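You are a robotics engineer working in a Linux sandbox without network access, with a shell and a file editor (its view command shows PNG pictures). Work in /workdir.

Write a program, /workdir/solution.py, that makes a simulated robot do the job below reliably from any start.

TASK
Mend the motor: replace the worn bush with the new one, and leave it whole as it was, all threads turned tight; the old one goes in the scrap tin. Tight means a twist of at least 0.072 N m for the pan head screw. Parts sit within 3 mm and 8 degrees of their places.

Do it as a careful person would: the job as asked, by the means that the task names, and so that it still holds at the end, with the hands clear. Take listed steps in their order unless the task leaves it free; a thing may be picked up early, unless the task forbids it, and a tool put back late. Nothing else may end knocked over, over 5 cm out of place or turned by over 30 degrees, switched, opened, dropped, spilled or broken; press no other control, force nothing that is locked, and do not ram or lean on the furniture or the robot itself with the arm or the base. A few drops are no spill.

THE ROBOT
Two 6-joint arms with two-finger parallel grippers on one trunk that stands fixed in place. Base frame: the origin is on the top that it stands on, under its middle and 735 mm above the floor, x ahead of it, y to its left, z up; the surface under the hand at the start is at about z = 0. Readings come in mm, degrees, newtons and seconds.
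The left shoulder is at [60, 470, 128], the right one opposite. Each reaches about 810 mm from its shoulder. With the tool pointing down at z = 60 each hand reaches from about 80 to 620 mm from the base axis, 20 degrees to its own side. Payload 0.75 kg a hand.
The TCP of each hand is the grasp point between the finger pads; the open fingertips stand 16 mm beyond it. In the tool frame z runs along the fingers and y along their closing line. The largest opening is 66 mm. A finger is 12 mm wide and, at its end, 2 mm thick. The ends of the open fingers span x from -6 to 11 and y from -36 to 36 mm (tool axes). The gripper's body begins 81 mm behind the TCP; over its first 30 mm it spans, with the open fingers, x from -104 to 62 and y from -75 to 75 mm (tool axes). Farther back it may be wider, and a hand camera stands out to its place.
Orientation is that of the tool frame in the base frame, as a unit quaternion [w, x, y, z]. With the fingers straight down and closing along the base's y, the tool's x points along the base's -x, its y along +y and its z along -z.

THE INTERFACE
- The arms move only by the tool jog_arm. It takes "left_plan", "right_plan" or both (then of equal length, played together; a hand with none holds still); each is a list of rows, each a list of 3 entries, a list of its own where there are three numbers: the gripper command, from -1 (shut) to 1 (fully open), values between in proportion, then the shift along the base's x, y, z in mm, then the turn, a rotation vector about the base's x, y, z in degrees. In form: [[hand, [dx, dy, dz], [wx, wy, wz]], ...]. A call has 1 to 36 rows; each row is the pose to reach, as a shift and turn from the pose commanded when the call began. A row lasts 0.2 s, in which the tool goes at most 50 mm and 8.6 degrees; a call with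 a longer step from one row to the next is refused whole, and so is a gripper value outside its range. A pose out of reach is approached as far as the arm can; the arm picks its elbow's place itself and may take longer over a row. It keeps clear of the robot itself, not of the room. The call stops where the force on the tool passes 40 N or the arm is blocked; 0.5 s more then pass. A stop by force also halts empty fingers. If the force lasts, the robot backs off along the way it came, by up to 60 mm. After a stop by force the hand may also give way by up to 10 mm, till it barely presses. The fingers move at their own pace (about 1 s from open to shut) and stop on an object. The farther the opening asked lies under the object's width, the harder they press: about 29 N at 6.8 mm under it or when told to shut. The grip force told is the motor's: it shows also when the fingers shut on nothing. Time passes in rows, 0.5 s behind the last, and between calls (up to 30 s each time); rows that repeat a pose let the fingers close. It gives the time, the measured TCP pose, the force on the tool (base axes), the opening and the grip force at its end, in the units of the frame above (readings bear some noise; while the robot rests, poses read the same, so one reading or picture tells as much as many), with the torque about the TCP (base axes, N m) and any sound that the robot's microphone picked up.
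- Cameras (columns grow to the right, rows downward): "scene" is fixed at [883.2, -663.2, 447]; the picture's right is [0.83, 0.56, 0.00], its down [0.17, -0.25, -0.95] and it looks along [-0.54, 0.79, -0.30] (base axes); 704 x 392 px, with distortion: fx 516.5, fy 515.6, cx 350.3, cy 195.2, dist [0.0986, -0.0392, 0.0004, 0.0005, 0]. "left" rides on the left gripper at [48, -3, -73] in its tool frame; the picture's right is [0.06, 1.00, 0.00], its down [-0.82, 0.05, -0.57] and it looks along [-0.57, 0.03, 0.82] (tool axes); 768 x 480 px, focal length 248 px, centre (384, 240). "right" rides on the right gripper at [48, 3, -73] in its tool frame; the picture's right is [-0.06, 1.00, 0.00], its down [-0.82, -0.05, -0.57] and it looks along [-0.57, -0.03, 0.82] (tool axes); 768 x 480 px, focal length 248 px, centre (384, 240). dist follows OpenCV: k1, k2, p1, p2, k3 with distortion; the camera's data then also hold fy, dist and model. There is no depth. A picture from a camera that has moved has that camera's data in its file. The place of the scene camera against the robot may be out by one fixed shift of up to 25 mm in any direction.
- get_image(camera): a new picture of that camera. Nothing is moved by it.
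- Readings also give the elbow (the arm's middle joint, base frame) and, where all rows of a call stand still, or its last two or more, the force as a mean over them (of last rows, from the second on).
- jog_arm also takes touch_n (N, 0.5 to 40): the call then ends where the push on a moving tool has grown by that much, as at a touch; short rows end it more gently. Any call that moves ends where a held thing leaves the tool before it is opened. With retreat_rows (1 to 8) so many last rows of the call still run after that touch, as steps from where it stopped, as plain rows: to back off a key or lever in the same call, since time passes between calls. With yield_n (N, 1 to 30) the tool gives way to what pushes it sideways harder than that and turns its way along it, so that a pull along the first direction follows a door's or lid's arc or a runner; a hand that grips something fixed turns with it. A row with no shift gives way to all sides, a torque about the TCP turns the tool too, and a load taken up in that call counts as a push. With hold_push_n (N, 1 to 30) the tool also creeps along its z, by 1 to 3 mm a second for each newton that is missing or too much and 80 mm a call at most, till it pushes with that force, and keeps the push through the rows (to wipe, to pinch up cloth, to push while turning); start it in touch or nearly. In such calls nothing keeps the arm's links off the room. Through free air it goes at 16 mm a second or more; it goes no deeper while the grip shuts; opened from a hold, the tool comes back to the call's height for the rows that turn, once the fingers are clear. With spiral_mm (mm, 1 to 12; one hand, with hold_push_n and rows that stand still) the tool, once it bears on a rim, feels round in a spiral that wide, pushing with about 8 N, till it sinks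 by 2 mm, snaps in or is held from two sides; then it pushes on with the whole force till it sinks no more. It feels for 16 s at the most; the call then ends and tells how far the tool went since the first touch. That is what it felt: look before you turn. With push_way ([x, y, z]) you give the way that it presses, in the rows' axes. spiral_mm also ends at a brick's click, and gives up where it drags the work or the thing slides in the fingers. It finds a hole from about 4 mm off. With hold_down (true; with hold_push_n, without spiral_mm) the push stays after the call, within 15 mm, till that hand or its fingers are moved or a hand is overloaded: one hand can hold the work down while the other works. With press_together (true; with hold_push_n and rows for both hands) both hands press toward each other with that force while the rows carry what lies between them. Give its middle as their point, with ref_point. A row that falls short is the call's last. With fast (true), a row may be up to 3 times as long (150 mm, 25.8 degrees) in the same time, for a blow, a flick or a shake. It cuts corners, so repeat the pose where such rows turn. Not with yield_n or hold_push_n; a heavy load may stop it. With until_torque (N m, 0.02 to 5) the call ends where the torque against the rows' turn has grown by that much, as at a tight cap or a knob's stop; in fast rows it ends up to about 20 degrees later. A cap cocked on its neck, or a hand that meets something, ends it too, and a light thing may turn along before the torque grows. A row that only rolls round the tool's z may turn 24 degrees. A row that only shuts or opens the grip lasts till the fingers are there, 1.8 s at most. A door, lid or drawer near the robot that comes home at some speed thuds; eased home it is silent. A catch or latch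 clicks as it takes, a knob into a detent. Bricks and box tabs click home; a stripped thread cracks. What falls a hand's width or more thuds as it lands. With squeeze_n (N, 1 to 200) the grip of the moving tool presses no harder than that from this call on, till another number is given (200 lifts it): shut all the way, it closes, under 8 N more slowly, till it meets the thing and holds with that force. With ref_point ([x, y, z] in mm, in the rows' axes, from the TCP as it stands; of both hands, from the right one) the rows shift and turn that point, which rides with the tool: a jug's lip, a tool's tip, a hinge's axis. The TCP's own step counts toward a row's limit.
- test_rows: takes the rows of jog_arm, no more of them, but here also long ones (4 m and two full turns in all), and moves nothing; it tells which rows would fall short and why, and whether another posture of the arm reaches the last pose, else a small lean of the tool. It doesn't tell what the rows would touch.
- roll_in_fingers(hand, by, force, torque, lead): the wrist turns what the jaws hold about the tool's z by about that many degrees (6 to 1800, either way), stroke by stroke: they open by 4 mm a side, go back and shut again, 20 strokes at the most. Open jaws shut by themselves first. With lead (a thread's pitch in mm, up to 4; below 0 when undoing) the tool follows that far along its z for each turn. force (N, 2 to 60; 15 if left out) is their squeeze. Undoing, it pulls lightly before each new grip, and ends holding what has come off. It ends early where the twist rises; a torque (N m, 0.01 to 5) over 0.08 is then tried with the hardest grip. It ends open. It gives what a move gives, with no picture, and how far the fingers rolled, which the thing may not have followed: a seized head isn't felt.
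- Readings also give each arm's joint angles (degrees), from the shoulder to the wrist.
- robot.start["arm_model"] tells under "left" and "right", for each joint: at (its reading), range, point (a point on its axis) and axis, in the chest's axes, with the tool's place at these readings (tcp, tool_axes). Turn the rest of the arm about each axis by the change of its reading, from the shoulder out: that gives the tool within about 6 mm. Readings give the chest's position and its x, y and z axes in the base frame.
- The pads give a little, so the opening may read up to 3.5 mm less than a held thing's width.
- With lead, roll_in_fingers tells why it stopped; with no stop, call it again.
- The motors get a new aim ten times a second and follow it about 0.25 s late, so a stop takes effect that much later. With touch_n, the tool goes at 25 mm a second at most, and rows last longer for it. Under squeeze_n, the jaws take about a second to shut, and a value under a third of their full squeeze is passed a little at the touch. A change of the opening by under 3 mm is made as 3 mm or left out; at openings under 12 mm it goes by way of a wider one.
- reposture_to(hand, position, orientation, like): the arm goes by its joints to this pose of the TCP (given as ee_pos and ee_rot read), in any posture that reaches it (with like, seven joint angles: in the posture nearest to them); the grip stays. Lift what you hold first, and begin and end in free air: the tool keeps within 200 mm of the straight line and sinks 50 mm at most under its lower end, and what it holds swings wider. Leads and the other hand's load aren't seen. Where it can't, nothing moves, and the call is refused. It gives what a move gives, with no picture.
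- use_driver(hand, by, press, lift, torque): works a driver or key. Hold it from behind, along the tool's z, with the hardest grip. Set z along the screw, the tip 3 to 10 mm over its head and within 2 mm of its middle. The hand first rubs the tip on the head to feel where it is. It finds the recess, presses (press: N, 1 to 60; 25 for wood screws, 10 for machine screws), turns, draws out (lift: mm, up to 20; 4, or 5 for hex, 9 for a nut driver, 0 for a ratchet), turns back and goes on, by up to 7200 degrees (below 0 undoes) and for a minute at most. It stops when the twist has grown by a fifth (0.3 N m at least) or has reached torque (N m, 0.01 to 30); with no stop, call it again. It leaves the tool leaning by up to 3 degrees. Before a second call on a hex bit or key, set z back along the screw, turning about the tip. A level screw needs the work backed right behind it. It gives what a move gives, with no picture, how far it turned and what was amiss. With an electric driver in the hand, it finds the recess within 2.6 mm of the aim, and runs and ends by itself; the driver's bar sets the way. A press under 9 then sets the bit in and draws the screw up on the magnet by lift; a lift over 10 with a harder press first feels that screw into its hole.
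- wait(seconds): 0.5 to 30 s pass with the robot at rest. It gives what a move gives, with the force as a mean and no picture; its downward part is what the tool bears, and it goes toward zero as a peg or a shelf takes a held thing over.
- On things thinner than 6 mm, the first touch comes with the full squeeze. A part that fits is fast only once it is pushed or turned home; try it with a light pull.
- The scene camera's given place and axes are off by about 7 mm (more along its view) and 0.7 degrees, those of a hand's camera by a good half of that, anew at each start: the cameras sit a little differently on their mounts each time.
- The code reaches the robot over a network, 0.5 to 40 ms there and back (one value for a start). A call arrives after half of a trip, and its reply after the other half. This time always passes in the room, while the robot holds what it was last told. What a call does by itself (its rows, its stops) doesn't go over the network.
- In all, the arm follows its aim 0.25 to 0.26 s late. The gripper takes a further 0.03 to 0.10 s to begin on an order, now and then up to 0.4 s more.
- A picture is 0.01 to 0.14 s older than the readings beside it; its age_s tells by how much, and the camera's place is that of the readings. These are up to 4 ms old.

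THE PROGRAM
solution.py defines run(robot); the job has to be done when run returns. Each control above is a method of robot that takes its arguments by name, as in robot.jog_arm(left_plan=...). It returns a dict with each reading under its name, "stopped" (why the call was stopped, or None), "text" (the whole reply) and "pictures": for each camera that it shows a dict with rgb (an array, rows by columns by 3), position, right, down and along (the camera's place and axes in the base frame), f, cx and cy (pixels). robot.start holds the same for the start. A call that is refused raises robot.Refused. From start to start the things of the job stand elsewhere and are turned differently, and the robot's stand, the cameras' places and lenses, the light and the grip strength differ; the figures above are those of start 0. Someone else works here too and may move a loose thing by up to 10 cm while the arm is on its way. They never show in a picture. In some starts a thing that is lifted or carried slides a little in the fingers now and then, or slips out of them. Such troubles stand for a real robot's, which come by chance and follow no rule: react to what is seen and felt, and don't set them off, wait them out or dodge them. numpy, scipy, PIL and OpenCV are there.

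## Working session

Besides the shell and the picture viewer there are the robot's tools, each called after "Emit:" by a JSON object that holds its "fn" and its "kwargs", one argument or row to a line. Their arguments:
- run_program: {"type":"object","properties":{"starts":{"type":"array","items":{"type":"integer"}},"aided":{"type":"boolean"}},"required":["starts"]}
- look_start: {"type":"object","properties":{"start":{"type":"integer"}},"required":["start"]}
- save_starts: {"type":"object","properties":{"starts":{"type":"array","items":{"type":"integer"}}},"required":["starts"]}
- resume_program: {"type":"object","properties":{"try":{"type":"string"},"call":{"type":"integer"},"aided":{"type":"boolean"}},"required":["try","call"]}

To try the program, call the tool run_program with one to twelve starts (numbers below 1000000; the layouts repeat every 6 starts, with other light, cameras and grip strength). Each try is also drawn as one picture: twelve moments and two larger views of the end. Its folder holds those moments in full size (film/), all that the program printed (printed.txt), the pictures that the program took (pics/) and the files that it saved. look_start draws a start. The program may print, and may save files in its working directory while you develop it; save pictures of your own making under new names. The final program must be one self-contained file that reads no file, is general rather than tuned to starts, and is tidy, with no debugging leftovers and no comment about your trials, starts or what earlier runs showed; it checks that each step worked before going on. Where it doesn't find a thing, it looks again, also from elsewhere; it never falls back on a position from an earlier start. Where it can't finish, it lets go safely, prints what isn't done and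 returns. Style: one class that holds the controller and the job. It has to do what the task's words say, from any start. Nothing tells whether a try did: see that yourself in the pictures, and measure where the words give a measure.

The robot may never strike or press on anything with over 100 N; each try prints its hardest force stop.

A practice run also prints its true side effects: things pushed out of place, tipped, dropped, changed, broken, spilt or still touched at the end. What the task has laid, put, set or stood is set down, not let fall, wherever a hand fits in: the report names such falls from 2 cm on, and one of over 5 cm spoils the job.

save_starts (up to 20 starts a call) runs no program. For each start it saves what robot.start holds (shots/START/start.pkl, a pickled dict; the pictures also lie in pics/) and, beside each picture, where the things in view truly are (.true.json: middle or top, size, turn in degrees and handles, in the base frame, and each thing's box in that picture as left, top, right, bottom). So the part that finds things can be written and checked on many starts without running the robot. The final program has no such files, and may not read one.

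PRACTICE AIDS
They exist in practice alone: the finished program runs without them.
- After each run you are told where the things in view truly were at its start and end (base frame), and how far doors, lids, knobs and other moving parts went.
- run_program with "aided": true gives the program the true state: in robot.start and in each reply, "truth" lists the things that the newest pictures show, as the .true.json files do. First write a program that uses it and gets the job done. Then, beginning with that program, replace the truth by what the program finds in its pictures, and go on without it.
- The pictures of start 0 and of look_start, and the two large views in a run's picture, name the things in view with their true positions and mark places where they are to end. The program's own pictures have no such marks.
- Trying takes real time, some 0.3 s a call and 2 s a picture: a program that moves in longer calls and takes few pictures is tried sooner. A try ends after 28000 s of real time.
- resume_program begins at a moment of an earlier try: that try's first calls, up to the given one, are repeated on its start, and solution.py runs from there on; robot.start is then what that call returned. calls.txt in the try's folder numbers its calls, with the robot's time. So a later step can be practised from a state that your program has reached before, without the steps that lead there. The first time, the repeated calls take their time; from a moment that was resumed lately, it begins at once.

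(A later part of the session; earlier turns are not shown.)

```bash
cd /workdir; sed -n 520,900p dev/core.py
```

```text
            cost = np.sum((jacobian @ step - miss) ** 2) + 0.5 * step @ step + 0.5 * doubt @ doubt
            best = min(best, (cost, step), key=lambda entry: entry[0])
        return best[1]

    def push_home(self, hand):
        """Bears straight down, harder and harder, till the held part snaps in or the push is firm."""
        before, snaps, height = self.joints[hand], self.snaps, self.pose(hand)[0][2]
        rest = before + self.band(hand, before).mean(0)
        per_newton = -SOFTNESS * self.forward(hand, before)[2][2]
        for force in (15, 20, 25, 30, 35):
            ran = self.send(hand, [rest + force * per_newton] * 3)
            self.log("push", force, self.reading[hand + "_ft_force"], self.pose(hand)[0] - self.on_shaft(height), self.snaps - snaps)
            if not ran or self.snaps > snaps or self.reading[hand + "_ft_force"][2] > 31 or self.pose(hand)[0][2] < height - 4:
                break
        self.send(hand, [self.joints[hand] + self.band(hand, self.joints[hand]).mean(0)] * 2)

    def press_down(self, hand, place, axes, point, limit, radii):
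        """Lowers a point of the tool toward a place, stirring while it stays above a height. Tells whether it got below."""
        self.glide(hand, place, axes, point, step=2.5, free=False)
        for radius in radii:
            self.log("pressing", radius, self.pose(hand, point)[0] - np.r_[place[:2], limit], self.reading[hand + "_ft_force"], self.gap(hand))
            if self.pose(hand, point)[0][2] < limit:
                break
            circle = place - UP + np.r_[polar(radius, np.arange(0, 361, 45)), [[0, 0, 0]]]
            self.follow(hand, [(way, axes) for way in circle], point, free=False)
        return self.pose(hand, point)[0][2] < limit

    def set_gap(self, hand, gap, **options):
        self.send(hand, [self.aim[hand]], [gap], **options)

    # ---------------------------------------------------------------- cameras

    def place_camera(self, view, errors):
        position, axes, _ = self.forward(view["hand"], view["joints"] + errors[:6])
        mount = turn(errors[9:12]) @ turn(CAMERA_TURN[view["hand"]])
        return dict(view, at=position + axes @ (CAMERA_AT[view["hand"]] + errors[6:9]), axes=axes @ mount,
                    tcp=position, tool=axes)

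    def look(self, hand):
        self.note(self.robot.wait(seconds=0.5))
        picture = self.robot.get_image(camera=hand)["pictures"][hand]
        view = dict(hand=hand, rgb=picture["rgb"].astype(np.float32), f=picture["f"], gap=self.gap(hand),
                    centre=np.array([picture["cx"], picture["cy"]]) - 0.5, joints=self.joints[hand].copy())
        return self.place_camera(view, self.errors[hand])

    def look_down(self, hand, place, height):
        """Looks from straight above a place, past the open fingers."""
        self.set_gap(hand, FULL_GAP)
        tips = place + height * UP + self.attitude(hand, place, 13.0, CAP_ROLL) @ (TIP - CAMERA_AT[hand])
        self.go_over(hand, tips, 13.0, CAP_ROLL)
        return self.look(hand)

    def off_wood(self, view, tone):
        """How far tones are in hue from the board, whose hue is much the same in light and shade."""
        return np.linalg.norm(hue(tone) - self.wood[view["hand"]], axis=-1)

    def tip_corners(self, gap):
        return np.array([[x, side * gap / 2, TIP[2]] for side in (-1, 1) for x in TIP_CORNERS_X])

    def find_fingertips(self, view):
        """The two corners of each open fingertip in the picture, or None against an unquiet background."""
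        grey = view["rgb"].mean(2)
        tone = np.log(cv2.GaussianBlur(grey, (0, 0), 1) + 10)
        guess = project(view, view["tcp"] + self.tip_corners(view["gap"]) @ view["tool"].T)
        flanks = {"right": (((-28, 10), (-7, 21)), ((30, 6.5), (10, 25))),
                  "left": (((-30, 6.5), (-10, 25)), ((28, 10), (7, 21)))}[view["hand"]]
        shifts = np.stack(np.meshgrid(np.arange(-30, 31), np.arange(-30, 31)), -1).reshape(-1, 1, 1, 2)
        across, corners = np.arange(-5, 5.01, 0.25), []
        for (upper, lower), (back, inner), side in zip(guess.reshape(2, 2, 2), unit(flanks), (-1, 1)):
            ends = np.array([[upper + 6 * back, upper + 45 * back],
                             [upper + 0.15 * (lower - upper), upper + 0.85 * (lower - upper)],
                             [lower + 3 * inner, lower + 22 * inner]])
            points = ends[:, :1] + (ends[:, 1:] - ends[:, :1]) * np.linspace(0, 1, 16)[:, None]
            normals = unit(ends[:, 1:] - ends[:, :1])[..., ::-1] * [-1, 1]
            normals *= np.sign(np.sum(normals * (ends[:, :1] - (upper + lower) / 2 - [15 * side, 5]), -1))[..., None]
            contrast = sample(tone, shifts + points + 2.5 * normals) - sample(tone, shifts + points - 2.5 * normals)
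            points = points + shifts[np.clip(contrast, -1, 0.7).mean((1, 2)).argmax(), 0]
            lines = []
            for line, normal in zip(points, normals):
                slope = np.gradient(sample(grey, line[:, None] + normal * across[:, None]), axis=1)
                slope = cv2.GaussianBlur(slope, (9, 1), 2)
                weight = np.clip(slope - 0.5 * slope.max(1, keepdims=True), 0, None) + 1e-9
                edge = line + normal * (weight @ across / weight.sum(1))[:, None]
                fit = cv2.fitLine(edge.astype(np.float32), cv2.DIST_HUBER, 0, 0.01, 0.01).ravel()
                if np.std(edge @ [-fit[1], fit[0]]) > 0.35:
                    return None
                lines.append([-fit[1], fit[0], fit[1] * fit[2] - fit[0] * fit[3]])
            for first, second in zip(lines, lines[1:]):
                corner = np.cross(first, second)
                corners.append(corner[:2] / corner[2])
        return np.array(corners)

    def calibrate(self, hand, fingertips, sightings, motor):
        """Fits the arm's joint offsets and its camera's mount to fingertips and vents. Gives the motor's place."""
        spread = np.array([1, 1, 1, 3, 3, 6, 3, 3, 3, 0.4, 0.4, 0.4, 20, 20, 1e-3, 10])

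        def misfit(values):
            errors, place = values[:12], motor + values[12:]
            parts = [values / spread]
            for view, corners in fingertips:
                view = self.place_camera(view, errors)
                tips = project(view, view["tcp"] + self.tip_corners(view["gap"]) @ view["tool"].T)
                parts.append((tips - corners).ravel() / 0.15)
            for view, points, pixels in sightings:
                world = points @ about_z(place[3]).T + place[:3]
                parts.append((project(self.place_camera(view, errors), world) - pixels).ravel() / np.sqrt(len(points) * 0.03))
            return np.concatenate(parts)

        fit = least_squares(misfit, np.r_[self.errors[hand], np.zeros(4)], loss="soft_l1", f_scale=2.0, x_scale="jac")
        self.errors[hand] = fit.x[:12]
        self.log("calib" if len(sightings) > 5 else "  calib", hand, fit.x[:12], motor + fit.x[12:], np.abs(fit.fun[16:24]).max(), np.std(fit.fun[24:]) if sightings else "")
        return motor + fit.x[12:]

    def find_vents(self, view):
        grey = cv2.GaussianBlur(view["rgb"].min(2), (0, 0), 0.5)
        ground = cv2.morphologyEx(grey, cv2.MORPH_CLOSE, cv2.getStructuringElement(cv2.MORPH_ELLIPSE, (31, 31)))
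        dark = (grey < 0.66 * ground) & (ground > 0.55 * np.percentile(grey, 99.5))
        _, _, boxes, centres = cv2.connectedComponentsWithStats(dark.astype(np.uint8), connectivity=4)
        area = boxes[:, 4]
        return centres[(area > 6) & (area < 700) & (area > 0.4 * boxes[:, 2] * boxes[:, 3])]

    def find_cap(self, view, z, near=None):
        """Finds the cap by its vents. Gives its top's middle, its axes, the vents matched and their pixels."""
        pixels = self.find_vents(view)
        seen = on_level(view, pixels, z)[:, :2]
        keep = np.linalg.norm(seen - (view["at"] if near is None else near)[:2], axis=1) < (450 if near is None else 70)
        pixels, seen = pixels[keep], seen[keep]
        if len(seen) < 12:
            return None
        crowd = (np.linalg.norm(seen[:, None] - seen, axis=2) < 30).sum(1)
        middle = seen[crowd.argmax()]
        best = (0, None, None)
        for scale in (0.94, 1.0, 1.06):
            for yaw in np.arange(-45, 45, 2.0):
                votes = (seen[:, None] - scale * (VENTS @ about_z(yaw).T)[:, :2] - middle).reshape(-1, 2)
                tally = np.histogram2d(*votes.T, bins=140, range=[[-70, 70]] * 2)[0]
                tally = cv2.GaussianBlur(tally, (0, 0), 1.1)
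                if tally.max() > best[0]:
                    best = (tally.max(), middle + np.array(np.unravel_index(tally.argmax(), tally.shape)) - 69.5, yaw, scale)
        _, centre, yaw, scale = best
        centre = view["at"] + (np.r_[centre, z] - view["at"]) / scale
        values = np.r_[centre, 0, 0, 0]

        def vents(values):
            return project(view, values[:3] + VENTS @ (turn(values[3:]) @ about_z(yaw)).T)

        for gate in (5, 3.5, 2, 1.5):
            apart = np.linalg.norm(vents(values)[:, None] - pixels, axis=2)
            found = apart.min(1) < gate
            if found.sum() < 12:
                return None
            matched = pixels[apart.argmin(1)[found]]
            values = least_squares(lambda v: np.r_[(vents(v)[found] - matched).ravel(), v[3:5] * 0.05], values,
                                   loss="soft_l1", f_scale=0.4).x
        return values[:3], turn(values[3:]) @ about_z(yaw), VENTS[found], matched

    def sight_posts(self, view):
        """Places the open motor by the dark holes of its posts; tells whether they were seen."""
        grid = level_grid(10, 0.25)
        radius = np.linalg.norm(grid, axis=-1)[18:-18, 18:-18]
        hole, rim = radius < 2.3, (radius > 3.3) & (radius < 5.5)
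        template = (rim / rim.sum() - hole / hole.sum()).astype(np.float32)
        spokes = polar(SCREW_CIRCLE, np.array(SCREW_ANGLES) + self.motor[3])
        rows, shifts = [], []
        for spoke in spokes:
            patch = sample(view["rgb"].mean(2), project(view, np.r_[self.motor[:2], POST_Z] + spoke + grid))
            match = cv2.matchTemplate(patch.astype(np.float32), template, cv2.TM_CCOEFF_NORMED)
            peak = np.unravel_index(match.argmax(), match.shape)
            self.log("  post", match.max(), np.array(peak[::-1]) / 4 - 4.5)
            if match.max() > 0.6:
                weight = np.clip(match - 0.8 * match.max(), 0, None)
                rows += [[1, 0, -np.radians(spoke[1])], [0, 1, np.radians(spoke[0])]]
                shifts += [weight.sum(side) @ grid[0, 22:-22, 0] / weight.sum() for side in (0, 1)]
        if len(rows) < 4:
            return False
        shift = np.linalg.lstsq(np.array(rows + [[0, 0, 0.3]]), np.r_[shifts, 0], rcond=None)[0]
        self.log("posts", len(rows) // 2, shift, rows @ shift - shifts)
        if np.abs(rows @ shift - shifts).max() > 0.8:
            return False
        self.motor[[0, 1, 3]] += shift
        return True

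    def fit_ring(self, view, ring, foot, spread, axis=UP):
        """Fits a ring's outline to the picture's edges. Gives its foot, its axis and the share of the outline found."""
        image, across = cv2.GaussianBlur(view["rgb"], (0, 0), 0.7), np.arange(-4, 4.01, 0.125)
        values = np.zeros(6)

        def placed(values):
            return foot + values[:3], turn([*values[3:5], 0]) @ axis, values[5]

        for width in (3.0, 1.5, 1.0):
            pixels, normals = ring_outline(view, ring, *placed(values))
            step, level = contrast(image, pixels[:, None] + normals[:, None] * across[:, None], 0.7 * normals[:, None])
            best = (step * np.exp(-0.25 * (across / width) ** 2)).argmax(1)
            edges = pixels + normals * across[best, None]
            weight = np.clip((step / level)[np.arange(len(best)), best] / 0.15, 0, 1)
            fit = least_squares(lambda v: np.r_[np.sum((ring_outline(view, ring, *placed(v))[0] - edges) * normals, 1)
                                                * weight / 0.4, v / np.r_[spread, 0.3]], values, loss="cauchy")
            values = fit.x
        return *placed(values)[:2], np.mean((np.abs(fit.fun[:-6]) < 2 * weight) & (weight > 0.3))

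    def is_free(self, ring, places):
        """Which of these places are not known to be taken by the motor or by other parts."""
        free = np.linalg.norm((places - self.motor[:3])[..., :2], axis=-1) > 85
        for other, place in self.places.items():
            if other not in (ring, SCREW_HEAD):
                free &= np.linalg.norm((places - place)[..., :2], axis=-1) > (52 if other is BOSS else other.radius) + ring.radius - 3
        return free

    def find_upright(self, view, ring, near, reach):
        """The foot of a ring that stands upright within reach of a place on the board, or None."""
        feet = near + level_grid(reach, max(1.0, reach / 75)).reshape(-1, 3)
        score = outline_score(cv2.GaussianBlur(view["rgb"], (0, 0), 1.0), view, ring, feet) * self.is_free(ring, feet)
        for _ in range(12):
            guess = feet[score.argmax()]
            foot, _, share = self.fit_ring(view, ring, guess, [3, 3, 0.01, 0.01, 0.01])
            facing = polar(ring.radius, bearing(view["at"] - foot) + np.arange(-50, 51, 10), ring.height / 2)
            round_about = tones(view, foot + polar(ring.radius + 25, np.arange(0, 360, 15)))
            wall, board = np.median(tones(view, foot + facing), 0), np.median(round_about, 0)
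            on_wood = np.mean(self.off_wood(view, round_about) < 0.1)
            tint = np.r_[np.diff(board - wall), np.mean(wall - board)]
            self.log("ring" if score.max() > 0.4 else "  ring", ring.name, foot, score.max(), share, tint[:2], tint[2], on_wood)
            if (share > (0.78 if reach < 50 else 0.65) and score.max() > 0.4 and on_wood > 0.5
                    and np.linalg.norm((tint - ring.tint) / TINT_SPREAD) < 1):
                return foot
            score[np.linalg.norm(feet - guess, axis=1) < ring.radius] = 0
        return None

    def spots(self, view, ring, area, near, reach):
        """Places near one on the board where a patch of about a thing's area is not wood."""
        points = near + ring.radius * UP + level_grid(reach + 30, 1.0)
        odd = cv2.GaussianBlur(self.off_wood(view, tones(view, points)), (0, 0), 1.0) > 0.09
        _, _, boxes, centres = cv2.connectedComponentsWithStats(np.uint8(odd | ~in_sight(view, points)))
        sizes = boxes[:, 4] / area
        places = np.c_[points[0, 0, :2] + centres, np.full(len(centres), BOARD_Z)]
        return places[(sizes > 0.25) & (sizes < 3.5) & (np.abs(places - near).max(1) < reach) & self.is_free(ring, places)]

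    def find_fallen(self, view, ring, near, reach):
        """Finds a ring on its side or on its head. Gives the ground under its middle and its axis, or None."""
        image, best = cv2.GaussianBlur(view["rgb"], (0, 0), 1.0), (0.0,)
        ends = [(ring, 1), (ring._replace(bore=ring.mouth), -1)] if ring.mouth else [(ring, 1)]
        for spot in self.spots(view, ring, 2 * ring.radius * ring.height, near, reach):
            grounds = spot + level_grid(10, 1.0).reshape(-1, 3)
            for axis in (UP, *polar(1, bearing(view["at"] - spot) + np.arange(-90, 90, 5))):
                feet = grounds if axis is UP else grounds + ring.radius * UP - ring.height / 2 * axis
                for shape, sense in ends:
                    score = outline_score(image, view, shape, feet, axis)
                    best = max(best, (score.max(), grounds[score.argmax()], sense * axis), key=lambda entry: entry[0])
        self.log("fallen", ring.name, *best)
        return best[1:] if best[0] > 0.36 and best[2][2] < 0.5 else None

    def find_ring(self, view, ring, near, reach):
        """The ground under a ring on the board and its axis from foot to top, or None."""
        foot = self.find_upright(view, ring, near, reach)
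        return self.find_fallen(view, ring, near, reach) if foot is None else (foot, UP)

    def find_screw(self, view, near, reach):
        """The ground under the head of a screw that lies on the board and the way from its tip to its head, or None."""
        best = (0.0,)
        for spot in self.spots(view, SCREW_HEAD, 90.0, near, reach):
            points = spot + 3.5 * UP + level_grid(24, 0.5)
            evidence = np.clip((self.off_wood(view, tones(view, points)) - 0.1) / 0.05, -1, 1)
            best = max(best, match_screw(points, evidence), key=lambda entry: entry[0])
        self.log("lying screw", *best)
        return (best[1] - 3.5 * UP, best[2]) if best[0] > 0.3 else None

    def survey_cap(self, view, top, axes):
        """From a view straight down on the parked cap: the holes in which no screw hangs, and a score, the ground
        under the head and the way from tip to head for the likeliest screw that lies on the cap."""
        grid = level_grid(56, 0.5)
        points = top + grid @ axes.T
        tone = tones(view, points).mean(2)
        shade = cv2.resize(cv2.blur(percentile_filter(tone[::4, ::4], 70, 11), (5, 5)), tone.shape) - tone
        solid = np.abs(np.linalg.norm(grid, axis=-1) - 35.5) < 15
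        for vent in VENTS:
            solid &= (np.abs((grid - vent) @ unit(vent)) > 3.0) | (np.abs((grid - vent) @ np.cross(UP, unit(vent))) > 3.9)
        holes = []
        for hole in polar(SCREW_CIRCLE, SCREW_ANGLES):
            apart = np.linalg.norm(grid - 1.015 * hole, axis=-1)
            core, rim, clutter = shade[apart < 2].mean(), shade[np.abs(apart - 3.7) < 0.5].mean(), np.mean(shade[np.abs(apart - 7.7) < 1.2] > 0.25)
            self.log("hole", core, rim, clutter)
            if rim > 0.14 and core < 1.4 and clutter < 0.05:
                solid &= apart > 6.5
            else:
                holes.append(top + axes @ hole)
                solid &= apart > 3.5 if rim < 0.14 else True
        score, head, axis = match_screw(points, np.clip((shade - 0.19) / 0.08, -1, 1) * solid)
        head = head + (view["at"] - head) * [1, 1, 0] * SCREW_HEAD.radius / (view["at"] - head)[2]
        self.log("stray", score, head - top, bearing(axis))
        return holes, score, (head, unit(axis * [1, 1, 0]))

    def red_patches(self, view):
        """The convex outlines of the red patches in view, on the level of the tin's rim."""
        grid = np.r_[view["tcp"][:2], TIN_RIM_Z] + level_grid(220, 2.0)
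        red, green, blue = np.moveaxis(tones(view, grid), -1, 0)
        mask = in_sight(view, grid) & (red - green > np.maximum(0.2, 2.5 * (green - blue)))
        mask = cv2.morphologyEx(mask.astype(np.uint8), cv2.MORPH_OPEN, np.ones((3, 3)))
        return [np.float32(grid[0, 0, :2] + 2 * cv2.convexHull(outline)[:, 0])
                for outline in cv2.findContours(mask, cv2.RETR_EXTERNAL, cv2.CHAIN_APPROX_SIMPLE)[0]]

    def find_tin(self, view):
        """The middle of the red tin's floor, or None."""
        for outline in self.red_patches(view):
            middle, sides, _ = cv2.minAreaRect(outline)
            if np.abs(np.sort(sides) - TIN_SIZE).max() < 16 and cv2.contourArea(outline) > 0.75 * np.prod(TIN_SIZE):
                self.log("tin", np.array(middle), np.sort(sides), cv2.contourArea(outline))
                return np.r_[middle, TIN_FLOOR_Z]
        return None

    def tin_is_there(self, view, tin):
        """Whether the tin lies round a place, as far as the fingers let it be seen."""
        round_about = tin[:2] + polar(30, bearing(view["at"] - tin) + np.arange(-70, 71, 20))[:, :2]
        return any(all(cv2.pointPolygonTest(outline, point.tolist(), False) > 0 for point in round_about)
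                   for outline in self.red_patches(view))

    # ---------------------------------------------------------------- screws

    def screw_place(self, angle):
        return self.motor[:3] + polar(SCREW_CIRCLE, angle + self.motor[3])

    def rolled(self, aim, start, end, step=23):
        """An aim with the wrist rolling from one angle to another."""
        count = int(abs(end - start) / step) + 1
        return [np.r_[aim[:5], angle] for angle in np.linspace(start, end, count + 1)[1:]]

    def height_tap(self, hand, rise):
        """The shoulder's aim for one row that moves the tool up by about this much."""
        joints = self.joints[hand]
        step = rise / self.forward(hand, joints)[2][2, 1]
        band = self.band(hand, joints)[:, 1] + self.band_shift[hand][:, 1]
        return joints[1] + band.mean() + np.sign(step) * 0.6 * (band[1] - band[0]) + 1.4 * step

    def sight_cap(self, hand):
        """Finds the cap on the motor. If it sits on the rim, the motor's place is taken from it."""
        found = self.find_cap(self.look(hand), CAP_Z, self.motor[:3])
        self.log("cap moved", *(() if found is None else (found[0] - self.motor[:3], turn_of(found[1]), len(found[2]))))
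        if found is not None and found[0][2] < CAP_Z + 2.8:
            self.motor[:2] = found[0][:2]
            self.motor[3] += wrap(bearing(found[1][:, 0]) - self.motor[3], 90)
        return found

    def straddle_screw(self, hand, angle, risen):
        """Brings the open fingers down round a screw's head. Gives the joints and the lean there, and whether
        the screw lies behind the shaft, where the arm is stretched and the fingers have little room."""
        place = self.screw_place(angle)
        outward = unit((place - self.shoulder[hand]) * [1, 1, 0])
        far = (place - self.motor[:3]) @ outward > SCREW_CIRCLE / 2
        lean = self.least_lean(hand, place + UP, 593.0 if far else 583.0)
        middle = wrap(bearing(self.attitude(hand, place, lean).T @ (place - self.on_shaft(SHAFT_Z))), 180 if far else 360)
        self.set_gap(hand, 19)
        if np.linalg.norm((self.pose(hand)[0] - place)[:2]) > 12:
            self.rise(hand, CAP_Z + 60)
            self.travel(hand, place + 60 * UP, lean, middle)
            self.sight_cap(hand)
        place = self.screw_place(angle) + 0.1 * lean * outward
        near = place + (risen + 9) * UP
        axes = self.attitude(hand, near, max(lean, self.least_lean(hand, near)), middle)
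        self.glide(hand, near, axes, step=12)
        self.settle(hand, near, axes, within=1.2, height=3.0)
        axes = self.attitude(hand, place, lean, middle)
        low = place + (1.5 + risen / 2) * UP
        self.glide(hand, low, axes, step=3, free=False)
        offsets = self.errors[hand][:6]
        joints = self.inverse(hand, low - axes @ TIP, axes, self.joints[hand] + offsets)[0] - offsets
        self.log("screw", angle, place, lean, middle, self.pose(hand)[0] - place)
        return joints, lean, far

    def regrip(self, hand, rest, tap, gap):
        """Opens the fingers, rolls them back, taps them up or down if asked and shuts them on the head again."""
        aims = [self.aim[hand], np.r_[rest[:5], self.aim[hand][5]], *self.rolled(rest, self.aim[hand][5], rest[5])]
        if tap:
            aims += [np.r_[rest[0], self.height_tap(hand, tap), rest[2:]], rest]
        self.send(hand, aims + [rest] * 3, [15] * (len(aims) + 2) + [gap])
        return self.holds_head(hand) and self.reading[hand + "_gripper_force"] > 8.5

    def holds_head(self, hand):
        return 6.9 < self.gap(hand) < 10.5

    def leave_head(self, hand, roll):
        self.set_gap(hand, 15)
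        self.send(hand, self.rolled(self.aim[hand], self.aim[hand][5], roll))
```

```bash
cd /workdir; sed -n 900,1310p dev/core.py
```

```text
        self.send(hand, self.rolled(self.aim[hand], self.aim[hand][5], roll))
        self.set_gap(hand, 19)

    def strokes(self, hand, angle, way, risen, hard):
        """Grips a screw's head anew for each stroke of the wrist, in (way 1) or out (-1), and gives the stroke's aims."""
        for _ in range(25):
            joints, lean, far = self.straddle_screw(hand, angle, risen)
            span = way * (44 if hard else 54 if far else 100)
            rest = joints + (self.band(hand, joints) + self.band_shift[hand]).mean(0)
            rest[1:3] += min(0.5, 0.15 + 0.035 * lean)
            rest[5] = joints[5] - span / 2
            floor, misses = CAP_Z + 7 * np.sin(np.radians(lean)), 0
            while misses < 2:
                over, room = self.pose(hand)[0][2] - floor, CAP_Z + 2.5 + 0.8 * risen - floor
                astray = over > 0.8 * room or (way > 0 and not far and over < 0.4)
                held = self.regrip(hand, rest, astray * (0.45 * room - over), 0 if hard else 5.5)
                self.log("  " if held else "miss", f"risen {risen:.1f}", self.pose(hand)[0] - self.screw_place(angle), self.gap(hand), self.reading[hand + "_gripper_force"])
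                misses = 0 if held else misses + 1
                if held:
                    yield np.array(self.rolled(rest, rest[5], rest[5] + span, 4 if hard else 23))
                    risen = np.clip(risen - (span - way * STROKE_LOSS) / 360 * PITCH, 0, THREAD_LENGTH)
            self.leave_head(hand, joints[5])
            self.rise(hand, CAP_Z + 24)
            self.sight_cap(hand)
        raise Unfinished("a screw's head could not be gripped")

    def spin_screw(self, hand, angle, way, total, risen):
        """Runs a loose screw in or out by so many degrees, with a light grip. Going in, that grip slips off
        once the head is down; going out, a stroke that loses the head counts for little."""
        for stroke in self.strokes(hand, angle, way, risen, hard=False):
            span = abs(stroke[-1, 5] - self.joints[hand][5])
            kept = self.send(hand, [*stroke, stroke[-1]])
            total -= span - STROKE_LOSS if kept or way > 0 else STROKE_LOSS
            if total <= 0:
                return self.leave_head(hand, stroke[:, 5].mean())

    def strain_screw(self, hand, angle, way, torque, tries):
        """Works a screw with the hardest grip till, twice running, it withstands a torque going in or gives
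        way below it going out. Tells whether it did. A stroke that loses the head doesn't count."""
        running = 0
        for count, stroke in enumerate(self.strokes(hand, angle, way, 0.0, hard=True), 1):
            self.log("  before", self.pose(hand)[0] - self.screw_place(angle))
            withstood = not self.send(hand, stroke, until_torque=torque)
            self.log("torque", torque, withstood, self.joints[hand][5] - stroke[0, 5], self.pose(hand)[0] - self.screw_place(angle), self.gap(hand))
            if self.holds_head(hand):
                running = running + 1 if withstood == (way > 0) else 0
                if withstood:
                    self.send(hand, self.rolled(stroke[-1], self.aim[hand][5], stroke[-1, 5], 3))
            if running == 2 or count == tries:
                self.leave_head(hand, stroke[:, 5].mean())
                return running == 2

    def undo_screw(self, hand, angle):
        if not self.strain_screw(hand, angle, -1, FIRM, 20):
            raise Unfinished("a screw does not come loose")
        self.spin_screw(hand, angle, -1, THREAD_TURN + 300, 0.0)

    def tighten_screw(self, hand, angle):
        self.spin_screw(hand, angle, 1, THREAD_TURN, THREAD_LENGTH)
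        if not self.strain_screw(hand, angle, 1, FIRM, 50):
            raise Unfinished("a screw does not get tight")
        self.strain_screw(hand, angle, 1, TIGHT, 10)

    # ---------------------------------------------------------------- handling

    def on_shaft(self, z):
        return np.r_[self.motor[:2], z]

    def beside_motor(self, shift):
        return np.r_[self.motor[:2] + shift, BOARD_Z]

    def in_tool(self, hand, place):
        position, axes = self.pose(hand, np.zeros(3))
        return axes.T @ (place - position)

    def is_at_shaft(self, ring):
        return np.linalg.norm(self.places[ring][:2] - self.motor[:2]) < ring.radius + 15

    def holds(self, hand, ring):
        return -5 < self.gap(hand) - 2 * ring.radius < 2

    def grasp(self, hand, ring, place, depth, axes, point=PAD):
        """Lowers the open fingers so deep over a ring, to a place, and shuts them. Lets go again if they miss it."""
        self.set_gap(hand, ring.opening)
        self.glide(hand, place + depth * UP, axes, point, step=12)
        self.settle(hand, place + depth * UP, axes, point, within=2.0, height=4.0)
        self.glide(hand, place, axes, point, step=4, free=False)
        self.settle(hand, place, axes, point, within=1.0, height=0.9, tries=8)
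        self.set_gap(hand, 0, squeeze_n=3 if ring.soft else 200)
        if self.holds(hand, ring):
            self.load[hand] = ring
        else:
            self.log("GRASP MISSED", ring.name, self.gap(hand))
            self.let_go(hand, ring.opening)
        return self.load[hand] is ring

    def grasp_upright(self, hand, ring, foot, axes):
        return self.grasp(hand, ring, foot + (ring.hold + 0.5) * UP, ring.height + 4.5 - ring.hold, axes)

    def let_go(self, hand, gap=None):
        """Opens the fingers, lifts them clear, and notes where their load was left."""
        ring, place = self.load[hand], self.pose(hand)[0]
        if ring:
            self.load[hand], self.places[ring] = None, np.r_[place[:2], BOARD_Z]
        self.set_gap(hand, gap or ring.opening, squeeze_n=200)
        self.rise(hand, place[2] + 30)

    def bring(self, hand, point, way):
        """Carries a point of a held thing through poses."""
        for place, axes in way:
            if np.linalg.norm(place - self.pose(hand, point)[0]) > 5:
                self.glide(hand, place, axes, point, step=18)
                self.log("brought", self.pose(hand, point)[0] - place)

    def land(self, hand, place, axes, point):
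        """Lowers a point of a held thing till it bears on a place, and lets go."""
        self.bring(hand, point, [(place + 12 * UP, axes)])
        self.glide(hand, place - 2.5 * UP, axes, point, step=3, free=False)
        self.log("set down", self.load[hand].name, self.pose(hand, point)[0] - place, self.reading[hand + "_ft_force"])
        self.let_go(hand)

    def draw_off(self, hand, point, axes, clear):
        """Lifts a point of a held thing up the shaft, past a height. Tells whether it got there;
        if the thing sticks, takes it back down and lets go."""
        seat = self.pose(hand, point)[0]
        for extra in (10, 20):
            self.glide(hand, self.on_shaft(clear + extra), axes, point, step=6, free=False)
            self.log("drawn", self.pose(hand, point)[0] - self.on_shaft(clear), self.gap(hand))
            if self.pose(hand, point)[0][2] > clear:
                return True
        self.log("STUCK on shaft")
        self.glide(hand, seat, axes, point, step=6, free=False)
        self.let_go(hand)
        return False

    def views_round(self, hand, middle):
        """Gives views from high up, first over a place and then from all round it."""
        self.set_gap(hand, FULL_GAP)
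        for shift in SEARCH_SHIFTS:
            place = np.r_[middle[:2] + shift, SAFE_Z]
            if 280 < np.linalg.norm((place - self.shoulder[hand])[:2]) < 660 and place[0] > 300:
                self.go_over(hand, place, 5.0)
                yield self.look(hand)

    # ---------------------------------------------------------------- rings

    def lean_for(self, hand, ground, roll=0.0, least=RING_LEAN):
        """The least lean with which a hand reaches a place on the board and keeps clear of the motor, or None.
        Across the motor, where the arm comes near the leaflet, it goes only to the place for handing over."""
        across = (self.motor[1] - ground[1]) * np.sign(self.shoulder[hand][1])
        if across > 40 and np.linalg.norm(ground - self.beside_motor(HAND_OVER)) > 20:
            return None
        for lean in least + np.arange(0, 19, 6):
            x, y, z = ((self.on_shaft(-5) + MOTOR_OUTLINE - ground) @ self.attitude(hand, ground, lean, roll)).T
            fingers = (z < 0) & (np.abs(x - 3) < 25) & (np.abs(y) < 46)
            body = (z < -97) & (x > -110) & (x < 70) & (np.abs(y) < 82)
            if lean >= self.least_lean(hand, ground, 570) and not np.any(fingers | body):
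                return lean
        return None

    def grip_for(self, hand, ground, axis):
        """The lean and roll with which a hand has room to grip a thing across its axis, or None."""
        roll = wrap(bearing(ground - self.shoulder[hand]) - bearing(axis), 180)
        for roll, least in [(0.0, RING_LEAN)] if abs(axis[2]) > 0.5 else [(roll, 4.0), (wrap(roll + 180), 4.0)]:
            lean = self.lean_for(hand, ground, roll, least)
            if lean and abs(roll) < 160:
                return lean, roll
        return None

    def sight_ring(self, hand, ring, near):
        self.go_over(hand, np.r_[near[:2], LOW_Z], self.lean_for(hand, near))
        return self.find_ring(self.look(hand), ring, near, 25)

    def search_ring(self, hand, ring, middle):
        for view in self.views_round(hand, middle):
            found = self.find_ring(view, ring, np.r_[view["tcp"][:2], BOARD_Z], 150)
            if found and self.lean_for(hand, found[0]):
                found = self.sight_ring(hand, ring, found[0])
            if found and any(self.grip_for(each, *found) for each in HANDS):
                return found
        raise Unfinished(f"the {ring.name} was not found where a hand has room to take it")

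    def locate(self, hand, ring):
        """Finds a ring on the board: from close above where it was left, else from higher up and all round.
        Gives the ground under it and its axis."""
        self.set_gap(hand, FULL_GAP)
        near = self.places.get(ring)
        found = near is not None and self.lean_for(hand, near) and self.sight_ring(hand, ring, near)
        self.places[ring], axis = found or self.search_ring(hand, ring, self.beside_motor((-10, 200)) if near is None else near)
        return self.places[ring], axis

    def take_ring(self, hand, ring, foot, lean=RING_LEAN):
        """Grips a standing ring. Gives how it is held, or None."""
        if not self.grasp_upright(hand, ring, foot, self.attitude(hand, foot, lean)):
            return None
        view = self.look(hand)
        guess = foot - view["tool"][:, 1] * self.in_tool(hand, foot)[1]
        seen, _, share = self.fit_ring(view, ring, guess, [2, 2, 0.01, 0.01, 0.01])
        self.log("took", ring.name, self.in_tool(hand, guess), self.in_tool(hand, seen), share, self.gap(hand), self.reading[hand + "_gripper_force"])
        return Held(ring, self.in_tool(hand, seen if share > 0.5 else guess) * [1, 0, 1], view["tool"].T @ UP)

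    def is_staged(self, hand, ground, axis):
        along, across, _ = about_z(STAGE_HEADING).T @ (ground - self.beside_motor(STAGE[hand]))
        return -100 < along < 25 and abs(across) < 20 and (axis[2] < -0.5 or abs(wrap(bearing(-axis) - STAGE_HEADING)) < 17)

    def move_to_stage(self, hand, ring, ground, axis, short=0.0):
        """Takes a fallen thing from above and lays it on the hand's free place, its foot pointing along the heading."""
        grip = self.grip_for(hand, ground, axis)
        if grip is None:
            raise Unfinished(f"there is no room to take the fallen {ring.name}")
        self.go_over(hand, ground + 60 * UP, *grip)
        if self.grasp(hand, ring, ground + 0.25 * ring.radius * UP, 2 * ring.radius + 3, self.attitude(hand, ground, *grip)):
            place = self.beside_motor(STAGE[hand]) - polar(short, STAGE_HEADING)
            axes = leaning(STAGE_HEADING, 6, 180 * (self.pose(hand)[1][:, 0] @ axis < 0))
            self.poise(hand, place, axes)
            self.land(hand, place + 0.25 * ring.radius * UP, axes, PAD)

    def grasp_aslant(self, hand, ring, ground, axis):
        """Grips a staged thing with the tool slanted toward its foot: half a roll of the wrist then puts the foot down."""
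        axes = leaning(STAGE_HEADING if axis[2] else bearing(-axis), 48)
        self.set_gap(hand, ring.opening)
        self.poise(hand, ground, axes)
        return self.grasp(hand, ring, ground + 0.25 * (ring.radius - 4) * UP, 2 * ring.radius + 3, axes, CORNER)

    def turn_over(self, hand, ring, ground, axis):
        """Brings a fallen ring a step nearer to standing: to the free place, and there a quarter turn over."""
        if not self.is_staged(hand, ground, axis):
            self.move_to_stage(hand, ring, ground, axis)
        elif self.grasp_aslant(hand, ring, ground, axis):
            middle = self.in_tool(hand, ground + ring.radius * UP) * [1, 0, 1]
            place, axes = self.beside_motor(STAGE[hand]) + ring.height / 2 * UP, leaning(STAGE_HEADING, 36, 180)
            self.poise(hand, place, axes)
            self.land(hand, place, axes, middle)

    def take_from_shaft(self, hand, ring):
        """Draws a ring off the shaft. Gives how it is held, or None if the fingers find none there."""
        misses = 0
        for _ in range(5):
            self.set_gap(hand, ring.opening)
            self.sight_shaft(hand)
            held = self.take_ring(hand, ring, self.on_shaft(ring.seat))
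            misses += held is None
            if misses == 3 or (held and self.draw_off(hand, held.foot, None, SHAFT_Z + 5)):
                return held
        raise Unfinished(f"the {ring.name} does not come off the shaft")

    def pick_up(self, hand, ring):
        """Takes a ring from the shaft or from the board. If it has fallen over, stands it up first;
        if this hand has no room there, the other hands it over."""
        other = HANDS[hand == "left"]
        held = ring in self.places and self.is_at_shaft(ring) and self.take_from_shaft(hand, ring)
        for _ in range(10):
            if held:
                return held
            ground, axis = self.locate(hand, ring)
            grip = self.grip_for(hand, ground, axis)
            if grip and axis is UP:
                held = self.take_ring(hand, ring, ground, grip[0])
            elif grip:
                self.turn_over(hand, ring, ground, axis)
            elif self.grip_for(other, ground, axis):
                self.withdraw(hand)
                self.hand_over(other, ring)
            else:
                break
        raise Unfinished(f"the {ring.name} could not be gripped")

    def upright(self, hand, axis, place, roll=0.0):
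        """The tool's axes over a place that put a held thing's axis upright."""
        axes = self.attitude(hand, place, 0.0, roll)
        normal = np.cross(axes @ axis, UP)
        return turn(unit(normal + 1e-12) * np.degrees(np.arcsin(np.linalg.norm(normal)))) @ axes

    def carry(self, hand, held, place):
        """Carries a ring up, across and down till its foot is at a place."""
        height = CLEAR_Z if self.must_keep_high(hand, place) else BOARD_Z + 46
        way = (np.r_[self.pose(hand, held.foot)[0][:2], height], np.r_[place[:2], height], place)
        self.bring(hand, held.foot, [(each, self.upright(hand, held.axis, each)) for each in way])

    def set_down(self, hand, held, place):
        self.carry(hand, held, place + 12 * UP)
        self.land(hand, place, self.upright(hand, held.axis, place), held.foot)

    def lay_out(self, hand, ring, shift):
        """Takes a ring to a place on the board, and sees that it stands there."""
        for _ in range(5):
            with suppress(Slipped):
                held = self.pick_up(hand, ring)
                self.set_down(hand, held, self.beside_motor(shift))
                ground, axis = self.locate(hand, ring)
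                if axis is UP and np.linalg.norm(ground - self.beside_motor(shift)) < 15:
                    return
        raise Unfinished(f"the {ring.name} could not be laid out")

    def take_off(self, hand, ring):
        self.places[ring] = self.on_shaft(BOARD_Z)
        self.lay_out(hand, ring, LAYOUT[ring])

    def hand_over(self, hand, ring):
        """Moves a ring from the hand's own side of the board to where the other hand reaches it."""
        self.lay_out(hand, ring, HAND_OVER)
        self.withdraw(hand)

    def sight_shaft(self, hand, lean=RING_LEAN, roll=0.0):
        back = unit((self.shoulder[hand] - self.motor[:3]) * [1, 1, 0])
        for short, height in ((0, 20), (15, 20), (30, 20), (0, 40), (45, 35)):
            self.go_over(hand, self.on_shaft(SHAFT_Z + height) + short * back, lean, roll)
            view = self.look(hand)
            if self.sight_posts(view):
                return view
        raise Unfinished("the open motor was not made out")

    def has_slid(self, view, held):
        expected, axis = view["tcp"] + view["tool"] @ held.foot, view["tool"] @ held.axis
        foot, seen_axis, share = self.fit_ring(view, held.ring, expected, [2, 2, 0.01, 3, 3], axis)
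        top = held.ring.height * (seen_axis - axis) + foot - expected
        self.log("in hand", held.ring.name, foot - expected, top, np.degrees(seen_axis - axis), share)
        return np.linalg.norm(top) > 2.0

    def slide_on(self, hand, held):
        """Threads a held ring on the shaft and lowers it to its seat. Tells whether the hand got there."""
        ring, axes = held.ring, self.upright(hand, held.axis, self.motor[:3])
        bore = held.foot + ring.lead * held.axis
        view = self.look(hand)
        self.sight_posts(view)
        if self.has_slid(view, held):
            return False
        self.glide(hand, self.on_shaft(SHAFT_Z + 4), axes, bore, step=5, free=False)
        self.settle(hand, self.on_shaft(SHAFT_Z + 3), axes, bore, within=0.5, height=1.5, tries=10)
        if not self.press_down(hand, self.on_shaft(SHAFT_Z - 8), axes, bore, SHAFT_Z - 5, (0.8, 1.2, 1.6, 2.0)):
            return False
        self.glide(hand, self.on_shaft(ring.seat + 10), axes, held.foot, step=6, free=False)
        return self.press_down(hand, self.on_shaft(ring.seat - 3), axes, held.foot, ring.seat + 2.5, (0.6, 1.0, 1.4))

    def seat(self, hand, held, snaps):
        """Pushes a ring home, lets go and looks whether it sits. The retainer must have snapped in or lie low."""
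        ring = held.ring
        for _ in range(5):
            if held:
                if not ring.soft:
                    self.push_home(hand)
                self.let_go(hand)
            foot, _, share = self.fit_ring(self.sight_shaft(hand), ring, self.on_shaft(ring.seat), [0.3, 0.3, 4, 0.01, 0.01])
            self.log("SEATED", ring.name, foot - self.on_shaft(ring.seat), share, self.snaps - snaps)
            if foot[2] - ring.seat < (1.4 if ring is RETAINER and self.snaps == snaps else 4.5):
                return
            held = self.take_ring(hand, ring, self.on_shaft(foot[2]))
            if held:
                self.glide(hand, self.on_shaft(ring.seat - 3), None, held.foot, step=2.5, free=False)
        raise Unfinished(f"the {ring.name} does not go home")

    def put_on(self, hand, ring):
        """Takes a ring from the board and seats it on the shaft. If it won't go on, takes a new grip on the board."""
        for _ in range(6):
            with suppress(Slipped):
                held, snaps = self.pick_up(hand, ring), self.snaps
                self.carry(hand, held, self.on_shaft(CLEAR_Z))
                if self.slide_on(hand, held):
                    return self.seat(hand, held, snaps)
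                self.log("AGAIN", ring.name)
                self.glide(hand, self.on_shaft(CLEAR_Z), None, held.foot, step=6, free=False)
                self.set_down(hand, held, self.beside_motor(LAYOUT[ring]))
        raise Unfinished(f"the {ring.name} does not go on the shaft")

    def locate_tin(self, hand):
        for view in self.views_round(hand, self.beside_motor((-30, 280))):
            tin = self.find_tin(view)
            if tin is not None:
                return tin
        raise Unfinished("the scrap tin was not found")

    def scrap(self, hand, ring):
        """Stands a ring in the tin, once the tin's floor is seen below it."""
        for _ in range(5):
            tin = self.locate_tin(hand)
            with suppress(Slipped):
                held = self.pick_up(hand, ring)
                self.carry(hand, held, tin + 40 * UP)
                self.set_down(hand, held, tin if self.tin_is_there(self.look(hand), tin) else self.beside_motor(LAYOUT[ring]))
            if np.linalg.norm((self.places[ring] - tin)[:2]) < min(TIN_SIZE) / 2 - ring.radius:
                return self.withdraw(hand)
        raise Unfinished(f"the {ring.name} could not be put in the tin")

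    # ---------------------------------------------------------------- cap

    def cap_in_hand(self, view, cap):
        """Corrects the place and axes of the held cap's top in the tool's frame by its vents."""
        top, axes = view["tcp"] + view["tool"] @ cap.top, view["tool"] @ cap.axes
        found = self.find_cap(view, top[2], top)
        if found is None:
            self.log("cap in hand not seen")
            return cap
        seen = found[1] @ about_z(90 * round(wrap(bearing(axes[:, 0]) - bearing(found[1][:, 0])) / 90))
        self.log("cap in hand", found[0] - top, turn_of(seen @ axes.T), len(found[2]))
        return Cap(view["tool"].T @ (found[0] - view["tcp"]), view["tool"].T @ seen)

    def cap_yaw(self, hand, place, seen=None):
        """The yaw that the cap has at a place, as it swings with the arm; or the nearest one that fits the axes seen."""
        yaw = self.motor[3] + bearing(place - self.shoulder[hand]) - bearing(self.motor[:3] - self.shoulder[hand])
        return yaw if seen is None else yaw + wrap(bearing(seen[:, 0]) - yaw, 90)

    def grip_cap(self, hand, top, yaw):
        """Grips the cap by its boss. Gives how it is held, or None."""
        if not self.grasp_upright(hand, BOSS, top, leaning(bearing(top - self.shoulder[hand]) - 180 - CAP_ROLL, CAP_LEAN, 180)):
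            return None
        view = self.look(hand)
        return self.cap_in_hand(view, Cap(self.in_tool(hand, top), view["tool"].T @ about_z(yaw)))

    def carry_cap(self, hand, cap, top):
        """Carries the cap over the shaft's height till its top is at a place. Gives the tool's axes there."""
        (origin, first), last = self.pose(hand, cap.top), about_z(self.cap_yaw(hand, top)) @ cap.axes.T
```

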